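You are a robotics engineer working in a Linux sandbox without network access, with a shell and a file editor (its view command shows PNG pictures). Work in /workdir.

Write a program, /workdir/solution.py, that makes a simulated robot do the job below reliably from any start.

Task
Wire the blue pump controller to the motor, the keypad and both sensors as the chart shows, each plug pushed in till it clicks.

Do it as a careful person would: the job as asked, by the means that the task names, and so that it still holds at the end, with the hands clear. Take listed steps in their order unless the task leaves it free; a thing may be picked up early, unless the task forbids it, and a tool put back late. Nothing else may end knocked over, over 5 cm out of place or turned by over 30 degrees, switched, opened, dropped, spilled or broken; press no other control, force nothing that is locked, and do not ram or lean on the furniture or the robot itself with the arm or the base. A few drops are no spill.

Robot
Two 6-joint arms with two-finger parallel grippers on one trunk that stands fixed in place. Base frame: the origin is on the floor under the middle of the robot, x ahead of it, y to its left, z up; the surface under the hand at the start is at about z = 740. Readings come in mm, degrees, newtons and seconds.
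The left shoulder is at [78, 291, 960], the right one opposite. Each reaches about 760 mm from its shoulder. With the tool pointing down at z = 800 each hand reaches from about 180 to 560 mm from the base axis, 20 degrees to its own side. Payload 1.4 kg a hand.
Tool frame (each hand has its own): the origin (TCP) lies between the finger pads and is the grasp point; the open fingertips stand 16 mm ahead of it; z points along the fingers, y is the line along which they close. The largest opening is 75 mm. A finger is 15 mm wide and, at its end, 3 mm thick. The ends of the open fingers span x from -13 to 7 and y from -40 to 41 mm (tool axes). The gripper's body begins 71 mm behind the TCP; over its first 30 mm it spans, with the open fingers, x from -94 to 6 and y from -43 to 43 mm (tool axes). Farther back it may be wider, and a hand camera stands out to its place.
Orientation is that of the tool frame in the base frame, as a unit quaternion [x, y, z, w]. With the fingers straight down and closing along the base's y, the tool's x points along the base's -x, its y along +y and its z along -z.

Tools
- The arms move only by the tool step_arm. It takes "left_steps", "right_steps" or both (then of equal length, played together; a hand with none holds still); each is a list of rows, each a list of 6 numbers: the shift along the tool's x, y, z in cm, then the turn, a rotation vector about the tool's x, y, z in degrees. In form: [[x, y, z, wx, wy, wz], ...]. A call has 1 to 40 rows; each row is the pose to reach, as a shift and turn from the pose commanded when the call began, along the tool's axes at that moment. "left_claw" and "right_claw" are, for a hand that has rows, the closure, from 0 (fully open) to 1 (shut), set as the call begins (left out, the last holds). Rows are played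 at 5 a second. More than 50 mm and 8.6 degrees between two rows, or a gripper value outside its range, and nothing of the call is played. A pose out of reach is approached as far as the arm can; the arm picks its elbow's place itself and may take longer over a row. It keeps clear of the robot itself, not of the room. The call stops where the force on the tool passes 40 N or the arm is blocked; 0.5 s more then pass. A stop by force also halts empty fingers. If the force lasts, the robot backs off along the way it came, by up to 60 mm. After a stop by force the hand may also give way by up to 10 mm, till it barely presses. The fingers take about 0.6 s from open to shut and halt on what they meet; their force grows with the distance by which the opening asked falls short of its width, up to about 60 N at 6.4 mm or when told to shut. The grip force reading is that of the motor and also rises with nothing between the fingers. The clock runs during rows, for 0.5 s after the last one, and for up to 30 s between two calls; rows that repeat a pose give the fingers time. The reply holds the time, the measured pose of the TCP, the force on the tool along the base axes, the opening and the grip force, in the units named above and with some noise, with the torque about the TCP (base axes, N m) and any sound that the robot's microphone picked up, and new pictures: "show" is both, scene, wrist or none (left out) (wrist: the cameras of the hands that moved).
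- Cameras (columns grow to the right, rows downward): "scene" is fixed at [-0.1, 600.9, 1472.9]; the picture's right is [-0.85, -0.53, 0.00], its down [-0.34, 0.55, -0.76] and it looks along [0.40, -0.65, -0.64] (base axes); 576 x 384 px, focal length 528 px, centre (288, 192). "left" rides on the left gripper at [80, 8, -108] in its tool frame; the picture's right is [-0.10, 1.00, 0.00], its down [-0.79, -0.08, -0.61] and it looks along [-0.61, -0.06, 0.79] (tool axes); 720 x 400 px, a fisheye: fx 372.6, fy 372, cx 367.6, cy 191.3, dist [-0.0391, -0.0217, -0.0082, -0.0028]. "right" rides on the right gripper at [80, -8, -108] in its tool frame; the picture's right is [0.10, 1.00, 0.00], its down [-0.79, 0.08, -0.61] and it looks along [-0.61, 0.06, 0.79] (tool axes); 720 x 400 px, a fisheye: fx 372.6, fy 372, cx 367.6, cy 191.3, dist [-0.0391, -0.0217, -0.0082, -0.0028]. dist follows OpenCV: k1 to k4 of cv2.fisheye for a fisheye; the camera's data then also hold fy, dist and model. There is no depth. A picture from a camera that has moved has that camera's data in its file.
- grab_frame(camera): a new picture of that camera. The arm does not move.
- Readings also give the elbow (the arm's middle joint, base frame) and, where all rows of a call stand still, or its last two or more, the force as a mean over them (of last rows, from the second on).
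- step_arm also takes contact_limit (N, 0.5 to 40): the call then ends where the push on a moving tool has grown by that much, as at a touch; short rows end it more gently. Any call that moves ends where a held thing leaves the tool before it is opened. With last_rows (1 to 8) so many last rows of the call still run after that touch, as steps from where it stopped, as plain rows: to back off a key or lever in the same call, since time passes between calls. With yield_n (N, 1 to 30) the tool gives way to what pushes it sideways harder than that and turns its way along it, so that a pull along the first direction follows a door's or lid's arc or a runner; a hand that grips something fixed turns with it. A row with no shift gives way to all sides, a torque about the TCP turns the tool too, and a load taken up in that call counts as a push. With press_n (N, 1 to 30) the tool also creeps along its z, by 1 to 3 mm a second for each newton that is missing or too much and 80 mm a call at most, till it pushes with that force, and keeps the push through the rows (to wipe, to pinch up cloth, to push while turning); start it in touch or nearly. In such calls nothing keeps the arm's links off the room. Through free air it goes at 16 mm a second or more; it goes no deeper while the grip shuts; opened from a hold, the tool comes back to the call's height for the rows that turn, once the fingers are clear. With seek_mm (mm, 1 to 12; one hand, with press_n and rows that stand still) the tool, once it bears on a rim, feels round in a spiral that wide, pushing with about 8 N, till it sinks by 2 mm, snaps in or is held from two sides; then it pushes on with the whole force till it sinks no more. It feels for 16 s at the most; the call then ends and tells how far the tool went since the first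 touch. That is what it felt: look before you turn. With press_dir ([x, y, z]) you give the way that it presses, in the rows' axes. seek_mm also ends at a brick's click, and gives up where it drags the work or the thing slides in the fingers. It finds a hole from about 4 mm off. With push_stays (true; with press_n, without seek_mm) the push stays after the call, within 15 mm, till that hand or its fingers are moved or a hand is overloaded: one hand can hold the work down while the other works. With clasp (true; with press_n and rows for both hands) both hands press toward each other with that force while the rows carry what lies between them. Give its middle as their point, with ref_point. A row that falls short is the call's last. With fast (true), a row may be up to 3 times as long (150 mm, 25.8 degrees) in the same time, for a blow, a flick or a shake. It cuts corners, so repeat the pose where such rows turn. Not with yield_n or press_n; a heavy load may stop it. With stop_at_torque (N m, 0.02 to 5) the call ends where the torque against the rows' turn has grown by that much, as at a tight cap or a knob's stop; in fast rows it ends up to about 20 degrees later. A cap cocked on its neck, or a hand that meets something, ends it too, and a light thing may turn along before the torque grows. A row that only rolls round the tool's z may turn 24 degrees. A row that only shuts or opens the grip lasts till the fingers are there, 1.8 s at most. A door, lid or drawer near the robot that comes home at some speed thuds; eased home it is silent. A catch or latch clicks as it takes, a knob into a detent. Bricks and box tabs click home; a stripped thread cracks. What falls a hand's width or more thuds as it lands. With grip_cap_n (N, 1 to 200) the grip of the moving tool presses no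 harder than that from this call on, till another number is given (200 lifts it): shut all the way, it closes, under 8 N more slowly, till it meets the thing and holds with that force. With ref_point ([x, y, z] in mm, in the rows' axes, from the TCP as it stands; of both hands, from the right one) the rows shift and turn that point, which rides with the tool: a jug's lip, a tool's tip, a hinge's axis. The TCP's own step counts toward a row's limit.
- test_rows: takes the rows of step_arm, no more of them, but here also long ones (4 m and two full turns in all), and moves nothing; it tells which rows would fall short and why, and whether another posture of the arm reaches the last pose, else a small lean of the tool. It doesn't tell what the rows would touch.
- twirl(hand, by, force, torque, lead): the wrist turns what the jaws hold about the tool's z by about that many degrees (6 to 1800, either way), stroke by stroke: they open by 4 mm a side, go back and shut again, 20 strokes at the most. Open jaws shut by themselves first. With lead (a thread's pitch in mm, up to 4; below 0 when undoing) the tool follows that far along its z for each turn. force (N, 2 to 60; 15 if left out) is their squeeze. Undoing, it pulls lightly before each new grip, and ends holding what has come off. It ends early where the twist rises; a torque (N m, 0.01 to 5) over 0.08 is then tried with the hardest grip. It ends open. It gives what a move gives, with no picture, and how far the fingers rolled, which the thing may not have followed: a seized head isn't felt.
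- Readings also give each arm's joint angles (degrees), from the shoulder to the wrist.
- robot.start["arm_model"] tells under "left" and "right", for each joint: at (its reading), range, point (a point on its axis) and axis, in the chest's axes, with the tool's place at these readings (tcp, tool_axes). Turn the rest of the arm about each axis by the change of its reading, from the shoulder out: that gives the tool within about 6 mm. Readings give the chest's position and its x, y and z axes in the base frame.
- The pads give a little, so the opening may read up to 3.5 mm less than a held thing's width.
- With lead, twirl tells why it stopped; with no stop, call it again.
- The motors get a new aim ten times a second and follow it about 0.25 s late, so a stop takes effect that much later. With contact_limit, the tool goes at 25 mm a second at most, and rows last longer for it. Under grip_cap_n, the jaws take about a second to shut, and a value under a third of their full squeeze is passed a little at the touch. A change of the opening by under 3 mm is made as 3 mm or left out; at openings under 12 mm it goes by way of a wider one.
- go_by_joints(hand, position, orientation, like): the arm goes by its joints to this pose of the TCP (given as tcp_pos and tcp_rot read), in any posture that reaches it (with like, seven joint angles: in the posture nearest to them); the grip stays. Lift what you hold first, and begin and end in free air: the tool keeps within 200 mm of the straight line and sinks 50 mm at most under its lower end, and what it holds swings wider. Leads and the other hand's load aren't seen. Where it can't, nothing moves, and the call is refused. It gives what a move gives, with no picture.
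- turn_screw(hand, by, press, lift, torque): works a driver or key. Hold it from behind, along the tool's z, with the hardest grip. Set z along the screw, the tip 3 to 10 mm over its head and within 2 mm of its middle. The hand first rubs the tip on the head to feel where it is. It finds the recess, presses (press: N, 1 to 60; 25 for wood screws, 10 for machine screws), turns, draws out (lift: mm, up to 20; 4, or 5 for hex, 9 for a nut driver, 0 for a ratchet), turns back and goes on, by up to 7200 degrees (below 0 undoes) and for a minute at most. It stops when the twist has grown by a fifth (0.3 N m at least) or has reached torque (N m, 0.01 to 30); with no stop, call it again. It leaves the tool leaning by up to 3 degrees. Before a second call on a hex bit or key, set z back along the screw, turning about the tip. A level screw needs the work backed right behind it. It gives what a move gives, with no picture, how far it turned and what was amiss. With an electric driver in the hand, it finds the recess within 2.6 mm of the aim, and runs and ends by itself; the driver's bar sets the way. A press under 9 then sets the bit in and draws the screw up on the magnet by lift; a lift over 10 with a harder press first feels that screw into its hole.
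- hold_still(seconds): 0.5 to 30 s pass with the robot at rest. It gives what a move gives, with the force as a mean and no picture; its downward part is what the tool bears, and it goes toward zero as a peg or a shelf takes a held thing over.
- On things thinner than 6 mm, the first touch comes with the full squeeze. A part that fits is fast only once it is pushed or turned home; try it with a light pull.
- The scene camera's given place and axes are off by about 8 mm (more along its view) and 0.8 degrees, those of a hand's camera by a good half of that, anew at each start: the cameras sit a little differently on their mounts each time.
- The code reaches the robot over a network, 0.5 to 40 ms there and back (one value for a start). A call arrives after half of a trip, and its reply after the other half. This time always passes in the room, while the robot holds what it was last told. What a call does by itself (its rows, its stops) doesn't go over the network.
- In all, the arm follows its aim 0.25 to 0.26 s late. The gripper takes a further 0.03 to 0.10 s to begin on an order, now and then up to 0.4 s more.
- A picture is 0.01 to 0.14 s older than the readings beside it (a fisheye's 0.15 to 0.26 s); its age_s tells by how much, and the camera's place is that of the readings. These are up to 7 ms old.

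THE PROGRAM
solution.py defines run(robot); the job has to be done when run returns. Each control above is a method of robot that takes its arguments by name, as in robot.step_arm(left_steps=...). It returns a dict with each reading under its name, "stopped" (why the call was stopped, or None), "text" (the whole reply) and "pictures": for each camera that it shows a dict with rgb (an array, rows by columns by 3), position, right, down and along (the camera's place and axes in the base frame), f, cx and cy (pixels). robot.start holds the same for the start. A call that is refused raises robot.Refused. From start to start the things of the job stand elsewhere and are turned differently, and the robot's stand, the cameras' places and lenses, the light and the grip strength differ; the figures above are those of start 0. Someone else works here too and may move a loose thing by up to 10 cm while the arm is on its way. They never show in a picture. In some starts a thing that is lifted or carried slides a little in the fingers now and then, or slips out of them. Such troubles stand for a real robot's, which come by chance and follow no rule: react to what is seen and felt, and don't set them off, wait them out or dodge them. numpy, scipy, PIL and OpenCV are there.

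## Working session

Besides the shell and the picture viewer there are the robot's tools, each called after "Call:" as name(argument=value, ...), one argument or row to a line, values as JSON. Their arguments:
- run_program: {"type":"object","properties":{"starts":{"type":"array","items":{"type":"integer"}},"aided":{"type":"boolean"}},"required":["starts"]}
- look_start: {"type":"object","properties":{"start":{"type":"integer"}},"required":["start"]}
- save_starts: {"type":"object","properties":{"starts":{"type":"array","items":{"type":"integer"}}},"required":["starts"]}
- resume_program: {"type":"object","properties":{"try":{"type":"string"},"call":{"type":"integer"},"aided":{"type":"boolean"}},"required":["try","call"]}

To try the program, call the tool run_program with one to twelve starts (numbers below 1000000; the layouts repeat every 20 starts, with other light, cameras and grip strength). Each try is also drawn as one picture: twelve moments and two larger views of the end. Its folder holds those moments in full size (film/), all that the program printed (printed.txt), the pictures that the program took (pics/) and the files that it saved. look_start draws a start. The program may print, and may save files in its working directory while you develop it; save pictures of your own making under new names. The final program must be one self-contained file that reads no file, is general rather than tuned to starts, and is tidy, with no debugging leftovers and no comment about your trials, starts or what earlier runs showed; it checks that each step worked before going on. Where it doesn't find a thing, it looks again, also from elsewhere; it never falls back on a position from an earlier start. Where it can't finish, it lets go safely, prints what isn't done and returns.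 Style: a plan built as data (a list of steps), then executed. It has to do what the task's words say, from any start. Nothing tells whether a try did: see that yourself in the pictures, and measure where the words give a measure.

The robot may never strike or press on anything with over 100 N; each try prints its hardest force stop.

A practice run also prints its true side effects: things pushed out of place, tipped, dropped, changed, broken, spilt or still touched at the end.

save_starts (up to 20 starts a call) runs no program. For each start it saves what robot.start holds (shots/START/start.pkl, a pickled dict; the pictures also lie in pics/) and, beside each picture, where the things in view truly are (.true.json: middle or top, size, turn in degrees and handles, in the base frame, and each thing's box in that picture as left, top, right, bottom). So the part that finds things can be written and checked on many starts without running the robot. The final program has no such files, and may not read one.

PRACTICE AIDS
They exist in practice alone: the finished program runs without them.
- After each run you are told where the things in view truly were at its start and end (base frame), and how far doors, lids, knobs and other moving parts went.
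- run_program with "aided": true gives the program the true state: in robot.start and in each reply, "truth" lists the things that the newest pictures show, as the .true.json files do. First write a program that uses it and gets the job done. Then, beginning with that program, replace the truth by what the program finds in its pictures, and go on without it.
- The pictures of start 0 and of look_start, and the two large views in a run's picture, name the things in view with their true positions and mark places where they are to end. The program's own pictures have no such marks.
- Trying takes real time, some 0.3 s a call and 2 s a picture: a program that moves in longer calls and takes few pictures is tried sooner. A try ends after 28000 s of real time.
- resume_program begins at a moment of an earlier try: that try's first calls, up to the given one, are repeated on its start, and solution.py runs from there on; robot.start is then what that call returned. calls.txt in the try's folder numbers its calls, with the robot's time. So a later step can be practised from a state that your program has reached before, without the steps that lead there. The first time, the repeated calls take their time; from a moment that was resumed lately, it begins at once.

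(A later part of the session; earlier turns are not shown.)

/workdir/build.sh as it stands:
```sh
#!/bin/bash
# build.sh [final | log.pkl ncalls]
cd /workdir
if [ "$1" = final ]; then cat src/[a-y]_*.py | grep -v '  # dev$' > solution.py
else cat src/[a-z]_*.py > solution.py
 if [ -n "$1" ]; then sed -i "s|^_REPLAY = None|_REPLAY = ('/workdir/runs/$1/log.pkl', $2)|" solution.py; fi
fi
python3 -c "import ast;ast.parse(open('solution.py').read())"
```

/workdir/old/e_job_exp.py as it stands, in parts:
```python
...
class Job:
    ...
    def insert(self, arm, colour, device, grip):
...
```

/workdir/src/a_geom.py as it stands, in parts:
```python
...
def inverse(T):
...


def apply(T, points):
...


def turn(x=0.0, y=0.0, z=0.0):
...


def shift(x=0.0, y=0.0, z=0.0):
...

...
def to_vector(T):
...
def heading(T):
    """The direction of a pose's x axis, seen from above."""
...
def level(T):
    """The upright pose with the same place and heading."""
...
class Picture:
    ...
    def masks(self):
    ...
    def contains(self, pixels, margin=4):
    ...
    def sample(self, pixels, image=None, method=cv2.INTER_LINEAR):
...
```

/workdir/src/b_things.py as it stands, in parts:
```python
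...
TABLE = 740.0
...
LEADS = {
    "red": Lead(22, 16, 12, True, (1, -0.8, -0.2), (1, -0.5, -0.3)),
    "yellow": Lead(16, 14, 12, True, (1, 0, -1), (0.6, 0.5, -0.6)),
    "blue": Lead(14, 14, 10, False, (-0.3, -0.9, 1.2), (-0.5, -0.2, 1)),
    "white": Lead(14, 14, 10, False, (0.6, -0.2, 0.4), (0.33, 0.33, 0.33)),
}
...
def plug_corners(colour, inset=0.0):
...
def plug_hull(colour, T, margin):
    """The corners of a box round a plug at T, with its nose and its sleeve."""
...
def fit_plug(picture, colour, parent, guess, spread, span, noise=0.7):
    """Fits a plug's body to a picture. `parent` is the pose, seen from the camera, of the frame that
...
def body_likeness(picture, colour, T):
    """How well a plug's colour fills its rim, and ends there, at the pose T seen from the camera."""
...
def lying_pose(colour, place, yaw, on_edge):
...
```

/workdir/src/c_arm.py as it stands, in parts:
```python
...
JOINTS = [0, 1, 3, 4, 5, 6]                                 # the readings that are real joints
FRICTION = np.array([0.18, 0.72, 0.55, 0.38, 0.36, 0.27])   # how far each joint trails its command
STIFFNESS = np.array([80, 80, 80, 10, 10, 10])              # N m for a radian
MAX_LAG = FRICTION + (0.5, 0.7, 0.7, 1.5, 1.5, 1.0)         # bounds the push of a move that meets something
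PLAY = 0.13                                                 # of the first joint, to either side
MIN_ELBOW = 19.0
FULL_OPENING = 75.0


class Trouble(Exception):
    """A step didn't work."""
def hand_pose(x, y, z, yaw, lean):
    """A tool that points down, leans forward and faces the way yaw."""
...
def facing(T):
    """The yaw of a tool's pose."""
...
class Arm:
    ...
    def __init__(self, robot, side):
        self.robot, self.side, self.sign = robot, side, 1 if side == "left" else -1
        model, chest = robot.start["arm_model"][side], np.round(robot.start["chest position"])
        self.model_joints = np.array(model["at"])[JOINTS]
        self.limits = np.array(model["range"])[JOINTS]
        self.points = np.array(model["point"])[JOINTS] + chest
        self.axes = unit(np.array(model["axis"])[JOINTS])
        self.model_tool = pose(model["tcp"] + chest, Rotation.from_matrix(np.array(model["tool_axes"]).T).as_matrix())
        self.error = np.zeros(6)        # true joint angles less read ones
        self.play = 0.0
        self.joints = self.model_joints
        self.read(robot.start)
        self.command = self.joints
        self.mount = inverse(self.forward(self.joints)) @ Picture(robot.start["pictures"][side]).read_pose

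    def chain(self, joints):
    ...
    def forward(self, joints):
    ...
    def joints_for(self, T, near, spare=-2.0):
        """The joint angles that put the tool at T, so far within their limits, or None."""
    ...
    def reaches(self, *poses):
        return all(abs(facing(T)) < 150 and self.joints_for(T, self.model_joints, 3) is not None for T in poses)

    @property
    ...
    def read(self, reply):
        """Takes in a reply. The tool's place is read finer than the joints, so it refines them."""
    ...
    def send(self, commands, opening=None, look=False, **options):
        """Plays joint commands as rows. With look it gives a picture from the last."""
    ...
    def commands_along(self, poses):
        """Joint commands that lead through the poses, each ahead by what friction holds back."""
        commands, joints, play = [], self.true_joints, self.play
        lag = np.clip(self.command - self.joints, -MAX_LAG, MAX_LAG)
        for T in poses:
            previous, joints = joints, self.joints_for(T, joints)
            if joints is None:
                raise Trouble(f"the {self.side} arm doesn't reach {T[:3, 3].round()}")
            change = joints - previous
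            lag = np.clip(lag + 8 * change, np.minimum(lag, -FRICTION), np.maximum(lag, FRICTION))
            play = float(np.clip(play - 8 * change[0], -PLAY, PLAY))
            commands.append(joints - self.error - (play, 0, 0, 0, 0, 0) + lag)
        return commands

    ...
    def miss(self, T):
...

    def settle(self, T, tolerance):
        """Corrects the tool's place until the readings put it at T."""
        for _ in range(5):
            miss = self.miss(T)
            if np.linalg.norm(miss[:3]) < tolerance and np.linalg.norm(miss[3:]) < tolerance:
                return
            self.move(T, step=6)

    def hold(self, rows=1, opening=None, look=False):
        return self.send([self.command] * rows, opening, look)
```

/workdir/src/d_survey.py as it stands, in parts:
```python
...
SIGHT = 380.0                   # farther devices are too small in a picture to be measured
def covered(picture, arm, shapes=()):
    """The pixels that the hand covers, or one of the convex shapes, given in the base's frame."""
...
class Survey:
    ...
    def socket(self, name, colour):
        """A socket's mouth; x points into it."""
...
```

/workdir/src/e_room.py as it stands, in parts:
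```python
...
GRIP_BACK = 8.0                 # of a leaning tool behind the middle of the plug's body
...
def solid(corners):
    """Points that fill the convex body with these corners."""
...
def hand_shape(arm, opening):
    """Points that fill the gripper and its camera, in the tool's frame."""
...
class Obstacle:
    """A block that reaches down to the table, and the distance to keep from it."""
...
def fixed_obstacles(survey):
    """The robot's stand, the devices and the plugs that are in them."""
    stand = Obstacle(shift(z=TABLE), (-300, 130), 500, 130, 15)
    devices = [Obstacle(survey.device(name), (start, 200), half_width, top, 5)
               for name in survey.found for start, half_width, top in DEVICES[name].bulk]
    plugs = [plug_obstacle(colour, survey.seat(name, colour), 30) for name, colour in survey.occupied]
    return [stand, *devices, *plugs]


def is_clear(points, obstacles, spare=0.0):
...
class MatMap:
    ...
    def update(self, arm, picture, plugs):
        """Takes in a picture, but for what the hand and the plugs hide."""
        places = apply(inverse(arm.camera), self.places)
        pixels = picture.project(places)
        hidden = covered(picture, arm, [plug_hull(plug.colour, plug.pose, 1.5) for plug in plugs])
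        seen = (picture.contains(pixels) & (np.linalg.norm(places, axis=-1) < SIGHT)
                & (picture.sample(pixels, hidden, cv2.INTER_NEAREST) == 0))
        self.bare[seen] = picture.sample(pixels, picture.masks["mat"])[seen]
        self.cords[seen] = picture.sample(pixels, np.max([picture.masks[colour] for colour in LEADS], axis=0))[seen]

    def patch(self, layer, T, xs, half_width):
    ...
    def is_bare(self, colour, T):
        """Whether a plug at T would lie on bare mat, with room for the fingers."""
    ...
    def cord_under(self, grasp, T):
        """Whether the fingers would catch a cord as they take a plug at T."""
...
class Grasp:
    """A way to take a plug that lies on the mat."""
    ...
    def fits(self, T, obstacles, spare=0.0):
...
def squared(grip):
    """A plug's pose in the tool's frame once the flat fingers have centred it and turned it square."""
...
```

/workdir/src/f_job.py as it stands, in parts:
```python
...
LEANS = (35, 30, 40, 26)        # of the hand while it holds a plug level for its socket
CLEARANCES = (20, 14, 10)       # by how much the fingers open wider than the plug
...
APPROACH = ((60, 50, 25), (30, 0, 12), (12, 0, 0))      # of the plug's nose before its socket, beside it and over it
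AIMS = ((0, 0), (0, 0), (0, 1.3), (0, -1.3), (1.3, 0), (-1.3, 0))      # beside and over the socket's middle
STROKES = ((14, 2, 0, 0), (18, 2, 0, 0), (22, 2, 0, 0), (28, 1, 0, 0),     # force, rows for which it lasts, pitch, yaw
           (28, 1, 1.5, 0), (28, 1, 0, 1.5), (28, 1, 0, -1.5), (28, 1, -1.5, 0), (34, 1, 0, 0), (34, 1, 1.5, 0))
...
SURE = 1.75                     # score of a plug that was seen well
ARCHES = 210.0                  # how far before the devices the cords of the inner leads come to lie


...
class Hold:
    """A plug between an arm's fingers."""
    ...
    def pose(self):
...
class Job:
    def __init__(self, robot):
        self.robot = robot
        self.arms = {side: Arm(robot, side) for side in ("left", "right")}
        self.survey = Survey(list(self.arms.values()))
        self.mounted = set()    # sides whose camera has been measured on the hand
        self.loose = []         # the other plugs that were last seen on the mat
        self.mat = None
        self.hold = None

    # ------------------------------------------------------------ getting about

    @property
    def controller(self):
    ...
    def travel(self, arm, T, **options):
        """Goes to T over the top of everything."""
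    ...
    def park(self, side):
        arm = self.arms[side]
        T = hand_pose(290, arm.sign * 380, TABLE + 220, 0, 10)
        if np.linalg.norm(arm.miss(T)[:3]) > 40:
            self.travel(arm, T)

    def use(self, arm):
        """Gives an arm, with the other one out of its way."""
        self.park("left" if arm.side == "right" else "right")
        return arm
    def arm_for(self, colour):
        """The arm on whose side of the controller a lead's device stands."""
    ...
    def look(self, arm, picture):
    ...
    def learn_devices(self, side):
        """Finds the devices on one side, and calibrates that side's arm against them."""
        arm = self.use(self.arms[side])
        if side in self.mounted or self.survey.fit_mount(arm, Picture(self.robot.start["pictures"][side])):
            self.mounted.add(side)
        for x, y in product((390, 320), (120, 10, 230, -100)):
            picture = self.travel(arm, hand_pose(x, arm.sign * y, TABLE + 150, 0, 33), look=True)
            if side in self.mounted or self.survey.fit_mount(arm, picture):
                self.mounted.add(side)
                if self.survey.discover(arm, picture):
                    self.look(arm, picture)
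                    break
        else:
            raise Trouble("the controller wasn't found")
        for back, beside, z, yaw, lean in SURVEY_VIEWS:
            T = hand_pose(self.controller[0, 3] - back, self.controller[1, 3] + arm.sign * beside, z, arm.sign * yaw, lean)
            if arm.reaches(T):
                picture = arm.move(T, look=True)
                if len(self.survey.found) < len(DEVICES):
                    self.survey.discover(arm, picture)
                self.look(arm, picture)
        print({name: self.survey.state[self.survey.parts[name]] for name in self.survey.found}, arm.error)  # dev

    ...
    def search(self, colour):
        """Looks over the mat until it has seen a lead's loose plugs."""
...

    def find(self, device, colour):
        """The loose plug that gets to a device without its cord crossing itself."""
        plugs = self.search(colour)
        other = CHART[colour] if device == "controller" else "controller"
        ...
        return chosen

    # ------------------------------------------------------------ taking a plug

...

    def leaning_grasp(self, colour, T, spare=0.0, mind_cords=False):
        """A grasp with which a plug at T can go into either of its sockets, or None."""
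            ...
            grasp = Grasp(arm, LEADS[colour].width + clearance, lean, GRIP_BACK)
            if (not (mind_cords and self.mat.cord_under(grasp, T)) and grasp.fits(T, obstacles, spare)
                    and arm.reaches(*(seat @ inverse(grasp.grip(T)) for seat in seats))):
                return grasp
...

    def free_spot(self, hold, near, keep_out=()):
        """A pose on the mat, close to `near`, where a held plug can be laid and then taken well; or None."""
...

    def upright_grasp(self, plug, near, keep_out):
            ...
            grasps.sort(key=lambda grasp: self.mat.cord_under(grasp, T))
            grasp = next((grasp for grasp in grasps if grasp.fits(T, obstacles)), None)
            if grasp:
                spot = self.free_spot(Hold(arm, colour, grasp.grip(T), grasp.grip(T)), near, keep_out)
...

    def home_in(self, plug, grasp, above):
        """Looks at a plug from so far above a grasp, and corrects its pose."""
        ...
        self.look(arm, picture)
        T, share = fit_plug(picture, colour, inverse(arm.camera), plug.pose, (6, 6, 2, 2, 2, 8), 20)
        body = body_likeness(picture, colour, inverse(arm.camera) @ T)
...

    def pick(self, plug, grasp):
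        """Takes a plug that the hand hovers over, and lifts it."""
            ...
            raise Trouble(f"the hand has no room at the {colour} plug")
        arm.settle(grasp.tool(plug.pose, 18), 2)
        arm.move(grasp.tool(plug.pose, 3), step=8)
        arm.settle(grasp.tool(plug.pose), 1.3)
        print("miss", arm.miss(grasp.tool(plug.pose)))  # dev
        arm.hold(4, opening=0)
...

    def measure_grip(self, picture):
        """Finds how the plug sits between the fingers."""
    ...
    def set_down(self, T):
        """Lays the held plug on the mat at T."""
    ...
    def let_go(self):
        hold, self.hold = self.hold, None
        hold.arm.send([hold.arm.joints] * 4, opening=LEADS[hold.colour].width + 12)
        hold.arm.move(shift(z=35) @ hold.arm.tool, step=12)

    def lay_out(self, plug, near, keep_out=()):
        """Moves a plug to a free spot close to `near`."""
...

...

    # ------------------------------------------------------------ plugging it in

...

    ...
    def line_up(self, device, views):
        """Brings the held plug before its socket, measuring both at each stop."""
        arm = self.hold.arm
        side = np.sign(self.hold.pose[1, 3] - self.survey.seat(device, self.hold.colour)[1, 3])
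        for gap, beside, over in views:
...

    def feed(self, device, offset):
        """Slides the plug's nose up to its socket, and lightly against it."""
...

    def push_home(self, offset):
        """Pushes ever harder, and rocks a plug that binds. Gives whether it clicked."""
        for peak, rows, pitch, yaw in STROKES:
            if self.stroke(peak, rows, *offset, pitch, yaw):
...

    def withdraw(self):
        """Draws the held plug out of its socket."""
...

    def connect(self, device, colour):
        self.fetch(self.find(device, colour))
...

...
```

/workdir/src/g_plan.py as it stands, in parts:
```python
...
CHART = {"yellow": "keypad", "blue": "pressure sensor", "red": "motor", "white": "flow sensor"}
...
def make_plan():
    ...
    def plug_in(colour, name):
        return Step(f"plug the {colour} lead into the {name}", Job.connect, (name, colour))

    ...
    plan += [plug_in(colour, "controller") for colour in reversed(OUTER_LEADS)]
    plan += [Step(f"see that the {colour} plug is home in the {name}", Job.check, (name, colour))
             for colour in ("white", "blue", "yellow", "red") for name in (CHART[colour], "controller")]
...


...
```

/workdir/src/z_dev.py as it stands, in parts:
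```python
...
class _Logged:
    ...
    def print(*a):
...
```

```bash
cd /workdir && python3 - <<'EOF'
def edit(p,pairs):
    s=open(p).read()
    for a,b in pairs:
        assert s.count(a)==1,(p,a,s.count(a))
        s=s.replace(a,b)
    open(p,'w').write(s)
def between(p,a,b,new):
    s=open(p).read(); i=s.index(a); j=s.index(b,i) if b else len(s)
    open(p,'w').write(s[:i]+new+s[j:])
edit('src/c_arm.py',[
('FRICTION = np.array([0.18, 0.72, 0.55, 0.38, 0.36, 0.27])   # how far each joint trails its command\n',
 'LAG_UP = np.array([0.2, 0.66, 0.3, 0.25, 0.3, 0.26])        # how far friction makes each joint trail its command\n'
 'LAG_DOWN = np.array([0.2, 0.66, 0.52, 0.38, 0.3, 0.26])\n'),
('MAX_LAG = FRICTION + (0.5, 0.7, 0.7, 1.5, 1.5, 1.0)         #','MAX_LAG = np.array([0.7, 1.4, 1.25, 1.9, 1.9, 1.3])         #'),
('np.minimum(lag, -FRICTION), np.maximum(lag, FRICTION))','np.minimum(lag, -LAG_DOWN), np.maximum(lag, LAG_UP))'),
('FULL_OPENING = 75.0\n','''FULL_OPENING = 75.0
STAND_FRONT, STAND_TOP = 165.0, 865.0                       # the robot keeps its hands out of its stand
HAND_CORNERS = list(product((-8, 8), (-72, 72), (-70, 16))) + list(product((98,), (-22, 22), (-125, -95)))
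'''),
('''        self.command = self.joints
        self.mount =''','''        self.command = self.joints
        self.adrift = False             # whether the robot's own command may differ from this one
        self.mount ='''),
('''        return all(abs(facing(T)) < 150 and self.joints_for(T, self.model_joints, 3) is not None for T in poses)
''','''        def off_stand(T):
            x, _, z = apply(T, HAND_CORNERS).T
            return ((x > STAND_FRONT) | (z > STAND_TOP)).all()

        return all(abs(facing(T)) < 150 and off_stand(T) and self.joints_for(T, self.model_joints, 3) is not None
                   for T in poses)
'''),
('''                self.command = self.joints
                raise''','''                self.command, self.adrift = self.joints, True
                raise'''),
('''        """Joint commands that lead through the poses, each ahead by what friction holds back."""
''','''        """Joint commands that lead through the poses, each ahead by what friction holds back.
        Poses on the way that are out of reach are left out."""
'''),
('''            previous, joints = joints, self.joints_for(T, joints)
            if joints is None:
                raise Trouble(f"the {self.side} arm doesn't reach {T[:3, 3].round()}")
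            change = joints - previous
''','''            aim = self.joints_for(T, joints)
            if aim is None:
                if T is poses[-1]:
                    raise Trouble(f"the {self.side} arm doesn't reach {T[:3, 3].round()}")
                continue
            change, joints = aim - joints, aim
'''),
])
between('src/c_arm.py','    def settle(self','    def hold(self','''    def settle(self, T, tolerance):
        """Corrects the tool's place where the readings put it too far from T."""
        for _ in range(3):
            if np.linalg.norm(self.miss(T)[:3]) > tolerance:
                self.move(T, step=6)

    def restate(self):
        """In free air, gives the robot the command anew as a pose in the base's frame."""
        T = self.forward(self.command)
        self.read(self.robot.go_by_joints(hand=self.side, position=T[:3, 3].tolist(),
                                          orientation=Rotation.from_matrix(T[:3, :3]).as_quat().tolist(),
                                          like=np.insert(self.command, 2, 0).tolist()))
        self.adrift = False

''')
edit('src/e_room.py',[
('''    """The robot's stand, the devices and the plugs that are in them."""
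    stand = Obstacle(shift(z=TABLE), (-300, 130), 500, 130, 15)
''','''    """The devices and the plugs that are in them."""
'''),
('    return [stand, *devices, *plugs]','    return devices + plugs'),
('''        hidden = covered(picture, arm, [plug_hull(plug.colour, plug.pose, 1.5) for plug in plugs])
        seen = (picture.contains(pixels) & (np.linalg.norm(places, axis=-1) < SIGHT)
                & (picture.sample(pixels, hidden, cv2.INTER_NEAREST) == 0))
        self.bare[seen] = picture.sample(pixels, picture.masks["mat"])[seen]
        self.cords[seen] = picture.sample(pixels, np.max([picture.masks[colour] for colour in LEADS], axis=0))[seen]
''','''        in_view = picture.contains(pixels) & (np.linalg.norm(places, axis=-1) < SIGHT)
        past_hand, seen = (in_view & (picture.sample(pixels, covered(picture, arm, shapes), cv2.INTER_NEAREST) == 0)
                           for shapes in ([], [plug_hull(plug.colour, plug.pose, 1.5) for plug in plugs]))
        coloured = np.max([picture.masks[colour] for colour in LEADS], axis=0)
        self.bare[seen] = picture.sample(pixels, picture.masks["mat"])[seen]
        self.cords[past_hand] = (picture.sample(pixels, coloured) * seen)[past_hand]
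'''),
])
f='src/f_job.py'
edit(f,[
('ARCHES = 210.0                  # how far before the devices the cords of the inner leads come to lie\n',
 '''ASIDE = 205.0                   # so far before the devices a plug is clear of the cords of the inner leads
SOCKET_VIEWS = ((70, 65, 12), (70, 65, 25), (60, 45, 35))       # of the tool before a socket, over it, and its lean
'''),
('''        self.hold = None

    # ------------------------------------------------------------ getting''','''        self.hold = None
        self.home_marks = {}    # how far each plug seemed to stand out once it was home

    # ------------------------------------------------------------ getting'''),
('''            self.travel(arm, T)

    def use''','''            self.travel(arm, T)
        if arm.adrift:
            arm.restate()

    def use'''),
('''        T, share = fit_plug(picture, colour, inverse(arm.camera), plug.pose, (6, 6, 2, 2, 2, 8), 20)''',
 '''        T, share = fit_plug(picture, colour, inverse(arm.camera), plug.pose, (6, 6, 1.5, 2, 2, 8), 20, 2.0)'''),
('''        arm.settle(grasp.tool(plug.pose, 18), 2)
        arm.move(grasp.tool(plug.pose, 3), step=8)
        arm.settle(grasp.tool(plug.pose), 1.3)
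''','''        arm.settle(grasp.tool(plug.pose, 20), 4)
        arm.move(grasp.tool(plug.pose), step=6)
        arm.settle(grasp.tool(plug.pose), 2.5)
'''),
])
between(f,'    def find(self','    # ------------------------------------------------------------ taking','''    def find(self, device, colour, laid=None):
        """The loose plug that was laid at a pose, or else the one that gets to a device without its cord
        crossing itself."""
        plugs = self.search(colour)
        if laid is None:
            other = CHART[colour] if device == "controller" else "controller"
            side = np.sign(self.survey.socket(device, colour)[1, 3] - self.survey.socket(other, colour)[1, 3])
            way = sum(plug.pose[:3, 0] for plug in plugs)
            chosen = max(plugs, key=lambda plug: side * np.cross(way, plug.place)[2])
        else:
            chosen = min(plugs, key=lambda plug: np.linalg.norm(plug.place - laid[:3, 3]))
        self.loose = [plug for plug in self.loose if plug is not chosen]
        return chosen

''')
between(f,'    def free_spot(self','    def home_in(self','''    def distance(self, T):
        """How far a pose is before the row of devices."""
        return -(inverse(self.controller) @ T)[0, 3]

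    def free_spot(self, hold, near, distances=None):
        """A pose on the mat, close to `near`, where a held plug can be laid and then taken well; or None.
        A springy cord follows when it is drawn, but undoes a turn or sweeps its other plug along. So the
        plug is turned as little as can be, and unless distances are given it keeps off the table's edge."""
        colour, arm, obstacles = hold.colour, hold.arm, self.obstacles()
        hand, body = hand_shape(arm, LEADS[colour].width + 12), solid(plug_corners(colour))
        least, most = distances or (0, max(self.distance(near), 160))
        steps, turns = np.arange(-144, 145, 12), sorted(range(-120, 121, 30), key=abs)
        moves = sorted(product(steps, steps), key=lambda move: np.hypot(*move) - 0.4 * level(near)[:2, 0] @ move)
        upsets = (turn(z=-12), turn(z=12), shift(y=-10), shift(y=10))
        for twist, move in product(turns, moves):
            T = lying_pose(colour, near[:2, 3] + move, heading(near) + twist, False)
            if (abs(heading(T)) < 125 and least <= self.distance(T) <= most and self.mat.is_bare(colour, T)
                    and is_clear(apply(T, body), obstacles, 20) and is_clear(apply(hold.tool(T), hand), obstacles)
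                    and arm.reaches(hold.tool(T), shift(z=70) @ hold.tool(T))
                    and all(self.leaning_grasp(colour, T @ upset) for upset in upsets)):
                return T
        return None

    def upright_grasp(self, plug, near, distances):
        """A grasp from above with which a plug can be laid out close to `near`, and the spot for it."""
        colour, T, obstacles = plug.colour, plug.pose, self.obstacles()
        arms = sorted(self.arms.values(), key=lambda arm: arm is not self.arm_for(colour))
        for roll, arm, flipped in product((0, 12, -12, 22, -22), arms, (False, True)):
            grasps = [Grasp(arm, LEADS[colour].width + clearance, 0, back, roll, flipped)
                      for clearance, back in product(CLEARANCES, (0, 8, -8))]
            grasps.sort(key=lambda grasp: self.mat.cord_under(grasp, T))
            grasp = next((grasp for grasp in grasps if grasp.fits(T, obstacles)), None)
            if grasp:
                spot = self.free_spot(Hold(arm, colour, grasp.grip(T), grasp.grip(T)), near, distances)
                if spot is not None:
                    return grasp, spot
        raise Trouble(f"no hand has room at the {colour} plug")

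''')
between(f,'    def lay_out(self','    # ------------------------------------------------------------ plugging','''    def lay_out(self, plug, near, distances=None):
        """Moves a plug to a free spot close to `near`, and gives that spot."""
        grasp, spot = self.upright_grasp(plug, near, distances)
        self.home_in(plug, grasp, 45)
        self.pick(plug, grasp)
        self.set_down(spot)
        return spot

    def fetch(self, device, colour):
        """Takes the plug for a socket with the leaning hand. Where that has no room, it lays the plug out first."""
        laid = None
        for last in (False, False, True):
            plug = self.find(device, colour, laid)
            grasp = self.leaning_grasp(colour, plug.pose)
            if grasp:
                self.home_in(plug, grasp, 45)
                grasp = self.leaning_grasp(colour, plug.pose, mind_cords=not last)
            if grasp:
                return self.pick(plug, grasp)
            if not last:
                laid = self.lay_out(plug, plug.pose)
        raise Trouble(f"the {colour} plug couldn't be laid out")

    def put_aside(self, colour):
        """Gets a lead's loose plug out from where the cords of the inner leads will lie."""
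        sign = self.arm_for(colour).sign
        near = self.controller @ shift(-ASIDE - 25, sign * 120) @ turn(z=-sign * 90)
        for last in (False, False, True):
            plug = self.find("controller", colour)
            if self.distance(plug.pose) > ASIDE - 15 * last:
                return
            if not last:
                self.lay_out(plug, near, (ASIDE + 5, ASIDE + 40))
        raise Trouble(f"the {colour} plug doesn't stay aside")

''')
edit(f,[('def leaning_grasp(self, colour, T, spare=0.0, mind_cords=False):','def leaning_grasp(self, colour, T, mind_cords=False):'),
 ('grasp.fits(T, obstacles, spare)\n','grasp.fits(T, obstacles)\n'),
 ('''            self.look(arm, picture)
            self.measure_grip(picture)
''','''            self.look(arm, picture)
            self.measure_grip(picture)
            slide = to_vector(inverse(taken) @ self.hold.grip)
            if np.linalg.norm(slide[:3]) > 6 or np.linalg.norm(slide[3:]) > 12:
                raise Trouble(f"the {self.hold.colour} plug has slid in the fingers")
'''),
 ('''        arm = self.hold.arm
        side = np.sign''','''        arm, taken = self.hold.arm, self.hold.taken
        side = np.sign'''),
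 ('''    def push_home(self, offset):
        """Pushes ever harder, and rocks a plug that binds. Gives whether it clicked."""
        for peak, rows, pitch, yaw in STROKES:''','''    def push_home(self, offset, strokes=STROKES):
        """Pushes ever harder, and rocks a plug that binds. Gives whether it clicked."""
        for peak, rows, pitch, yaw in strokes:'''),
 ('''        hold, self.hold = self.hold, None
        hold.arm.send(''','''        hold, self.hold = self.hold, None
        if hold.device:
            self.survey.occupied.add((hold.device, hold.colour))
        hold.arm.send('''),
])
between(f,'    def connect(self',None,'''    def insert(self, device):
        """Puts the held plug into its socket, aiming a little differently each time it doesn't go in."""
        views = APPROACH
        for offset in AIMS:
            self.line_up(device, views)
            self.feed(device, offset)
            if self.push_home(offset):
                return self.let_go()
            self.withdraw()
            views = APPROACH[1:]
        raise Trouble(f"the {self.hold.colour} plug doesn't go into the {device}")

    def protrusion(self, device, colour):
        """How far a plug seems to stand out of its socket, or None where it isn't seen there."""
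        arm = self.use(self.arm_for(colour))
        for back, over, lean in SOCKET_VIEWS:
            view = self.survey.socket(device, colour) @ hand_pose(-back, 0, over, 0, lean)
            if arm.reaches(view):
                picture = self.travel(arm, view, opening=FULL_OPENING, look=True)
                self.look(arm, picture)
                seat = self.survey.seat(device, colour)
                T, share = fit_plug(picture, colour, inverse(arm.camera), seat, (6, 1, 0.7, 1, 1.5, 1.5), 20)
                print("check", device, colour, round(share, 2), round(body_likeness(picture, colour, inverse(arm.camera) @ T), 2), to_vector(inverse(seat) @ T))  # dev
                if share > 0.55 and body_likeness(picture, colour, inverse(arm.camera) @ T) > 0.55:
                    return -(inverse(seat) @ T)[0, 3]
        return None

    def press_again(self, device, colour, out):
        """Takes hold of a plug that stands so far out of its socket, and pushes it home."""
        arm, T = self.arm_for(colour), self.survey.seat(device, colour) @ shift(x=-out)
        grasp = Grasp(arm, LEADS[colour].width + 12, LEANS[0], GRIP_BACK)
        tool = T @ inverse(grasp.grip(lying_pose(colour, (0, 0), 0, False)))
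        self.travel(arm, shift(z=30) @ tool, opening=grasp.opening)
        arm.move(tool, step=6)
        arm.settle(tool, 2.5)
        arm.hold(4, opening=0)
        grip = squared(inverse(arm.tool) @ T)
        self.hold = Hold(arm, colour, grip, grip, device)
        if abs(self.hold.gap + 1) < 2:
            self.push_home((0, 0), STROKES[:6])
        self.let_go()

    def is_home(self, device, colour):
        """Looks whether a plug is in its socket, and presses it once more where it has come out a little."""
        mark = self.home_marks.get((device, colour), np.inf)
        out = self.protrusion(device, colour)
        if out is not None and out > min(mark + 1.2, 2.4):
            self.press_again(device, colour, out)
            out = self.protrusion(device, colour)
        if out is None:
            self.survey.occupied.discard((device, colour))
            return False
        if out > 3:
            raise Trouble(f"the {colour} plug stands {out:.0f} mm out of the {device}")
        self.home_marks[device, colour] = out
        return True

    def connect(self, device, colour):
        """Plugs a lead into a device, unless it is seen to be home there."""
        if (device, colour) in self.survey.occupied and self.is_home(device, colour):
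            return
        self.fetch(device, colour)
        self.insert(device)
        if not self.is_home(device, colour):
            raise Trouble(f"the {colour} plug hasn't stayed in the {device}")

    def make_safe(self):
        """Frees the hands after a step has failed."""
        hold = self.hold
        if hold and hold.arm.opening > 5:
            try:
                if hold.device:
                    self.withdraw()
                spot = self.free_spot(hold, hold.pose)
                below = (min(hold.pose[0, 3], self.controller[0, 3] - 110), hold.pose[1, 3])
                self.set_down(lying_pose(hold.colour, below, heading(hold.pose), False) if spot is None else spot)
            except Trouble as trouble:
                print(f"Letting go where the plug is: {trouble}")
        if self.hold:
            self.let_go()
        for side, arm in self.arms.items():
            if arm.adrift:
                self.park(side)
''')
edit('src/g_plan.py',[('Job.check','Job.connect')])
EOF
./build.sh
```

```text
(no output)
```

Call:
run_program(
  starts=[13,3,19,12,15,17],
  aided=true,
)

```text
start 13: the program ran to its end; ended at 589 s after 216 calls; force stops 0; side effects: none; picture: runs/020_start13/film.png
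truly, at the start (base frame, mm): red lead middle [327.0, 144.0, 742.0]; red plug middle [266.0, 26.0, 748.0], turned 162.0 degrees; red plug middle [308.0, 12.0, 748.0], turned 162.0 degrees; yellow lead middle [376.0, 32.0, 743.0]; yellow plug middle [391.0, -76.0, 747.0], turned -161.0 degrees; yellow plug middle [432.0, -61.0, 747.0], turned -161.0 degrees; blue lead middle [432.0, -370.0, 743.0]; blue plug middle [413.0, -265.0, 747.0], turned -1.0 degrees; blue plug middle [457.0, -266.0, 747.0], turned -1.0 degrees; white lead middle [287.0, -271.0, 742.0]; white plug middle [296.0, -139.0, 747.0], turned -13.0 degrees; white plug middle [339.0, -150.0, 747.0], turned -13.0 degrees
truly, at the end (base frame, mm): red lead middle [299.0, 205.0, 751.0]; red plug middle [237.0, 41.0, 748.0], turned 173.0 degrees; red plug middle [475.0, 210.0, 784.0], turned -90.0 degrees; yellow lead middle [374.0, 32.0, 763.0]; yellow plug middle [475.0, -28.0, 785.0], turned -90.0 degrees; yellow plug middle [475.0, 90.0, 785.0], turned -90.0 degrees; blue lead middle [374.0, -231.0, 762.0]; blue plug middle [474.0, -172.0, 785.0], turned -90.0 degrees; blue plug middle [474.0, -290.0, 784.0], turned -90.0 degrees; white lead middle [370.0, -267.0, 763.0]; white plug middle [474.0, -124.0, 785.0], turned -90.0 degrees; white plug middle [473.0, -410.0, 785.0], turned -90.0 degrees
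[168] Couldn't plug the red lead into the controller: no hand has room at the red plug
[170] Couldn't plug the red lead into the controller: no hand has room at the red plug
[172] Couldn't plug the red lead into the controller: no hand has room at the red plug
[174] Couldn't plug the red lead into the controller: no hand has room at the red plug
[176] Couldn't plug the red lead into the controller: no hand has room at the red plug
[207] Couldn't see that the red plug is home in the controller: no hand has room at the red plug
[209] Couldn't see that the red plug is home in the controller: no hand has room at the red plug
[211] Couldn't see that the red plug is home in the controller: no hand has room at the red plug
[213] Couldn't see that the red plug is home in the controller: no hand has room at the red plug
[215] Couldn't see that the red plug is home in the controller: no hand has room at the red plug
[216] Not done: plug the red lead into the controller; see that the red plug is home in the controller

start 3: the program ran to its end; ended at 987 s after 361 calls; force stops 0; side effects: none; picture: runs/020_start3/film.png
truly, at the start (base frame, mm): red lead middle [222.0, 62.0, 742.0]; red plug middle [240.0, -69.0, 748.0], turned -163.0 degrees; red plug middle [282.0, -56.0, 748.0], turned -163.0 degrees; yellow lead middle [459.0, 254.0, 743.0]; yellow plug middle [406.0, 165.0, 747.0], turned 150.0 degrees; yellow plug middle [445.0, 143.0, 747.0], turned 150.0 degrees; blue lead middle [447.0, -107.0, 743.0]; blue plug middle [417.0, -4.0, 747.0], turned 4.0 degrees; blue plug middle [461.0, 0.0, 747.0], turned 4.0 degrees; white lead middle [219.0, -272.0, 742.0]; white plug middle [252.0, -144.0, 747.0], turned -24.0 degrees; white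 plug middle [292.0, -162.0, 747.0], turned -24.0 degrees
truly, at the end (base frame, mm): red lead middle [397.0, 76.0, 769.0]; red plug middle [475.0, -26.0, 785.0], turned -89.0 degrees; red plug middle [474.0, 259.0, 785.0], turned -87.0 degrees; yellow lead middle [375.0, 74.0, 763.0]; yellow plug middle [475.0, 22.0, 785.0], turned -90.0 degrees; yellow plug middle [475.0, 140.0, 785.0], turned -90.0 degrees; blue lead middle [416.0, -133.0, 772.0]; blue plug middle [473.0, -238.0, 785.0], turned -94.0 degrees; blue plug middle [474.0, -122.0, 785.0], turned -90.0 degrees; white lead middle [371.0, -217.0, 758.0]; white plug middle [474.0, -74.0, 785.0], turned -90.0 degrees; white plug middle [474.0, -360.0, 785.0], turned -90.0 degrees
[81] Couldn't plug the blue lead into the pressure sensor: no hand has room at the blue plug
[83] Couldn't plug the blue lead into the pressure sensor: no hand has room at the blue plug
[87] Couldn't plug the blue lead into the pressure sensor: no hand has room at the blue plug
[89] Couldn't plug the blue lead into the pressure sensor: no hand has room at the blue plug
[93] Couldn't plug the blue lead into the pressure sensor: no hand has room at the blue plug
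[95] Couldn't plug the blue lead into the controller: no hand has room at the blue plug
[97] Couldn't plug the blue lead into the controller: no hand has room at the blue plug
[101] Couldn't plug the blue lead into the controller: no hand has room at the blue plug
[103] Couldn't plug the blue lead into the controller: no hand has room at the blue plug
[105] Couldn't plug the blue lead into the controller: no hand has room at the blue plug
[158] Couldn't plug the yellow lead into the controller: no hand has room at the yellow plug
[160] Couldn't plug the yellow lead into the controller: no hand has room at the yellow plug
[162] Couldn't plug the yellow lead into the controller: no hand has room at the yellow plug
[164] Couldn't plug the yellow lead into the controller: no hand has room at the yellow plug
[166] Couldn't plug the yellow lead into the controller: no hand has room at the yellow plug
[216] Couldn't see that the blue plug is home in the pressure sensor: no hand has room at the blue plug
[224] Couldn't see that the blue plug is home in the pressure sensor: no hand has room at the blue plug
[232] Couldn't see that the blue plug is home in the pressure sensor: no hand has room at the blue plug
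[361] Not done: plug the blue lead into the pressure sensor; plug the blue lead into the controller; plug the yellow lead into the controller

start 19: the program ran to its end; ended at 721 s after 236 calls; force stops 0; side effects: none; picture: runs/020_start19/film.png
truly, at the start (base frame, mm): red lead middle [283.0, 41.0, 742.0]; red plug middle [316.0, -87.0, 748.0], turned -156.0 degrees; red plug middle [357.0, -70.0, 748.0], turned -156.0 degrees; yellow lead middle [428.0, 57.0, 743.0]; yellow plug middle [404.0, -49.0, 747.0], turned 179.0 degrees; yellow plug middle [448.0, -50.0, 747.0], turned 179.0 degrees; blue lead middle [394.0, -389.0, 743.0]; blue plug middle [376.0, -284.0, 747.0], turned -2.0 degrees; blue plug middle [420.0, -285.0, 747.0], turned -2.0 degrees; white lead middle [342.0, -333.0, 742.0]; white plug middle [327.0, -202.0, 747.0], turned -3.0 degrees; white plug middle [371.0, -205.0, 747.0], turned -3.0 degrees
truly, at the end (base frame, mm): red lead middle [369.0, 67.0, 762.0]; red plug middle [475.0, -76.0, 785.0], turned -90.0 degrees; red plug middle [475.0, 210.0, 785.0], turned -90.0 degrees; yellow lead middle [372.0, -13.0, 752.0]; yellow plug middle [475.0, -28.0, 785.0], turned -90.0 degrees; yellow plug middle [459.0, -59.0, 747.0], turned -131.0 degrees; blue lead middle [374.0, -231.0, 763.0]; blue plug middle [474.0, -172.0, 785.0], turned -90.0 degrees; blue plug middle [474.0, -290.0, 785.0], turned -90.0 degrees; white lead middle [370.0, -267.0, 763.0]; white plug middle [474.0, -124.0, 784.0], turned -90.0 degrees; white plug middle [473.0, -410.0, 785.0], turned -90.0 degrees
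[132] Couldn't plug the yellow lead into the keypad: the yellow plug isn't where it was seen
[136] Couldn't plug the yellow lead into the keypad: the yellow plug isn't where it was seen
[138] Couldn't plug the yellow lead into the keypad: no hand has room at the yellow plug
[142] Couldn't plug the yellow lead into the keypad: the hand has no room at the yellow plug
[145] Couldn't plug the yellow lead into the keypad: the left arm doesn't reach [443. -79. 781.]
[145] Couldn't plug the yellow lead into the controller: the left arm doesn't reach [344. -31. 890.]
[145] Couldn't plug the yellow lead into the controller: the left arm doesn't reach [344. -31. 890.]
[145] Couldn't plug the yellow lead into the controller: the left arm doesn't reach [344. -31. 890.]
[145] Couldn't plug the yellow lead into the controller: the left arm doesn't reach [344. -31. 890.]
[145] Couldn't plug the yellow lead into the controller: the left arm doesn't reach [344. -31. 890.]
[145] Couldn't plug the red lead into the controller: the left arm doesn't reach [344. -31. 890.]
[145] Couldn't plug the red lead into the controller: the left arm doesn't reach [344. -31. 890.]
[145] Couldn't plug the red lead into the controller: the left arm doesn't reach [344. -31. 890.]
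[145] Couldn't plug the red lead into the controller: the left arm doesn't reach [344. -31. 890.]
[145] Couldn't plug the red lead into the controller: the left arm doesn't reach [344. -31. 890.]
[175] Couldn't see that the yellow plug is home in the keypad: the yellow plug isn't where it was seen
[180] Couldn't see that the yellow plug is home in the keypad: the hand has no room at the yellow plug
[185] Couldn't see that the yellow plug is home in the keypad: the yellow plug isn't where it was seen
[189] Couldn't see that the yellow plug is home in the keypad: the yellow plug isn't where it was seen
[193] Couldn't see that the yellow plug is home in the keypad: the yellow plug isn't where it was seen
[236] Not done: plug the yellow lead into the keypad; plug the yellow lead into the controller; plug the red lead into the controller; see that the yellow plug is home in the keypad

start 12: the program ran to its end; ended at 626 s after 230 calls; force stops 0; side effects: none; picture: runs/020_start12/film.png
truly, at the start (base frame, mm): red lead middle [265.0, 384.0, 742.0]; red plug middle [277.0, 251.0, 748.0], turned -165.0 degrees; red plug middle [319.0, 263.0, 748.0], turned -165.0 degrees; yellow lead middle [436.0, 158.0, 743.0]; yellow plug middle [401.0, 55.0, 747.0], turned 173.0 degrees; yellow plug middle [445.0, 50.0, 747.0], turned 173.0 degrees; blue lead middle [388.0, -214.0, 743.0]; blue plug middle [392.0, -106.0, 747.0], turned -14.0 degrees; blue plug middle [434.0, -118.0, 747.0], turned -15.0 degrees; white lead middle [323.0, -140.0, 742.0]; white plug middle [284.0, -15.0, 747.0], turned 8.0 degrees; white plug middle [328.0, -8.0, 747.0], turned 8.0 degrees
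truly, at the end (base frame, mm): red lead middle [369.0, 217.0, 762.0]; red plug middle [475.0, 74.0, 785.0], turned -90.0 degrees; red plug middle [475.0, 360.0, 785.0], turned -90.0 degrees; yellow lead middle [374.0, 182.0, 763.0]; yellow plug middle [475.0, 122.0, 785.0], turned -90.0 degrees; yellow plug middle [476.0, 240.0, 785.0], turned -90.0 degrees; blue lead middle [374.0, -81.0, 762.0]; blue plug middle [474.0, -22.0, 785.0], turned -90.0 degrees; blue plug middle [474.0, -140.0, 784.0], turned -90.0 degrees; white lead middle [370.0, -117.0, 763.0]; white plug middle [474.0, 26.0, 785.0], turned -90.0 degrees; white plug middle [474.0, -260.0, 785.0], turned -90.0 degrees
[230] All four leads are plugged in.

start 15: the program ran to its end; ended at 625 s after 237 calls; force stops 0; side effects: none; picture: runs/020_start15/film.png
truly, at the start (base frame, mm): red lead middle [283.0, 234.0, 742.0]; red plug middle [252.0, 105.0, 748.0], turned 176.0 degrees; red plug middle [296.0, 102.0, 748.0], turned 176.0 degrees; yellow lead middle [384.0, 197.0, 743.0]; yellow plug middle [376.0, 88.0, 747.0], turned -172.0 degrees; yellow plug middle [420.0, 94.0, 747.0], turned -172.0 degrees; blue lead middle [370.0, -92.0, 743.0]; blue plug middle [360.0, 15.0, 747.0], turned -6.0 degrees; blue plug middle [404.0, 10.0, 747.0], turned -6.0 degrees; white lead middle [296.0, -185.0, 743.0]; white plug middle [320.0, -57.0, 747.0], turned -20.0 degrees; white plug middle [362.0, -70.0, 748.0], turned -22.0 degrees
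truly, at the end (base frame, mm): red lead middle [369.0, 166.0, 762.0]; red plug middle [475.0, 24.0, 784.0], turned -90.0 degrees; red plug middle [474.0, 310.0, 784.0], turned -90.0 degrees; yellow lead middle [374.0, 131.0, 763.0]; yellow plug middle [475.0, 72.0, 785.0], turned -90.0 degrees; yellow plug middle [475.0, 190.0, 785.0], turned -90.0 degrees; blue lead middle [374.0, -132.0, 763.0]; blue plug middle [474.0, -72.0, 785.0], turned -90.0 degrees; blue plug middle [474.0, -190.0, 785.0], turned -90.0 degrees; white lead middle [370.0, -167.0, 763.0]; white plug middle [474.0, -24.0, 784.0], turned -90.0 degrees; white plug middle [474.0, -310.0, 785.0], turned -90.0 degrees
[237] All four leads are plugged in.

start 17: the program ran to its end; ended at 561 s after 203 calls; force stops 0; side effects: none; picture: runs/020_start17/film.png
truly, at the start (base frame, mm): red lead middle [317.0, 129.0, 742.0]; red plug middle [290.0, -1.0, 748.0], turned 178.0 degrees; red plug middle [334.0, -3.0, 748.0], turned 178.0 degrees; yellow lead middle [497.0, 139.0, 743.0]; yellow plug middle [440.0, 46.0, 747.0], turned 160.0 degrees; yellow plug middle [482.0, 31.0, 747.0], turned 160.0 degrees; blue lead middle [402.0, -177.0, 743.0]; blue plug middle [383.0, -71.0, 747.0], turned -2.0 degrees; blue plug middle [427.0, -73.0, 747.0], turned -2.0 degrees; white lead middle [294.0, -316.0, 742.0]; white plug middle [274.0, -186.0, 747.0], turned -1.0 degrees; white plug middle [318.0, -186.0, 747.0], turned -1.0 degrees
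truly, at the end (base frame, mm): red lead middle [419.0, 66.0, 762.0]; red plug middle [525.0, -76.0, 785.0], turned -90.0 degrees; red plug middle [525.0, 210.0, 784.0], turned -90.0 degrees; yellow lead middle [424.0, 31.0, 763.0]; yellow plug middle [525.0, -28.0, 785.0], turned -90.0 degrees; yellow plug middle [525.0, 90.0, 785.0], turned -89.0 degrees; blue lead middle [424.0, -232.0, 762.0]; blue plug middle [524.0, -172.0, 785.0], turned -90.0 degrees; blue plug middle [523.0, -290.0, 784.0], turned -90.0 degrees; white lead middle [420.0, -267.0, 762.0]; white plug middle [524.0, -124.0, 785.0], turned -90.0 degrees; white plug middle [523.0, -410.0, 784.0], turned -90.0 degrees
[203] All four leads are plugged in.
```

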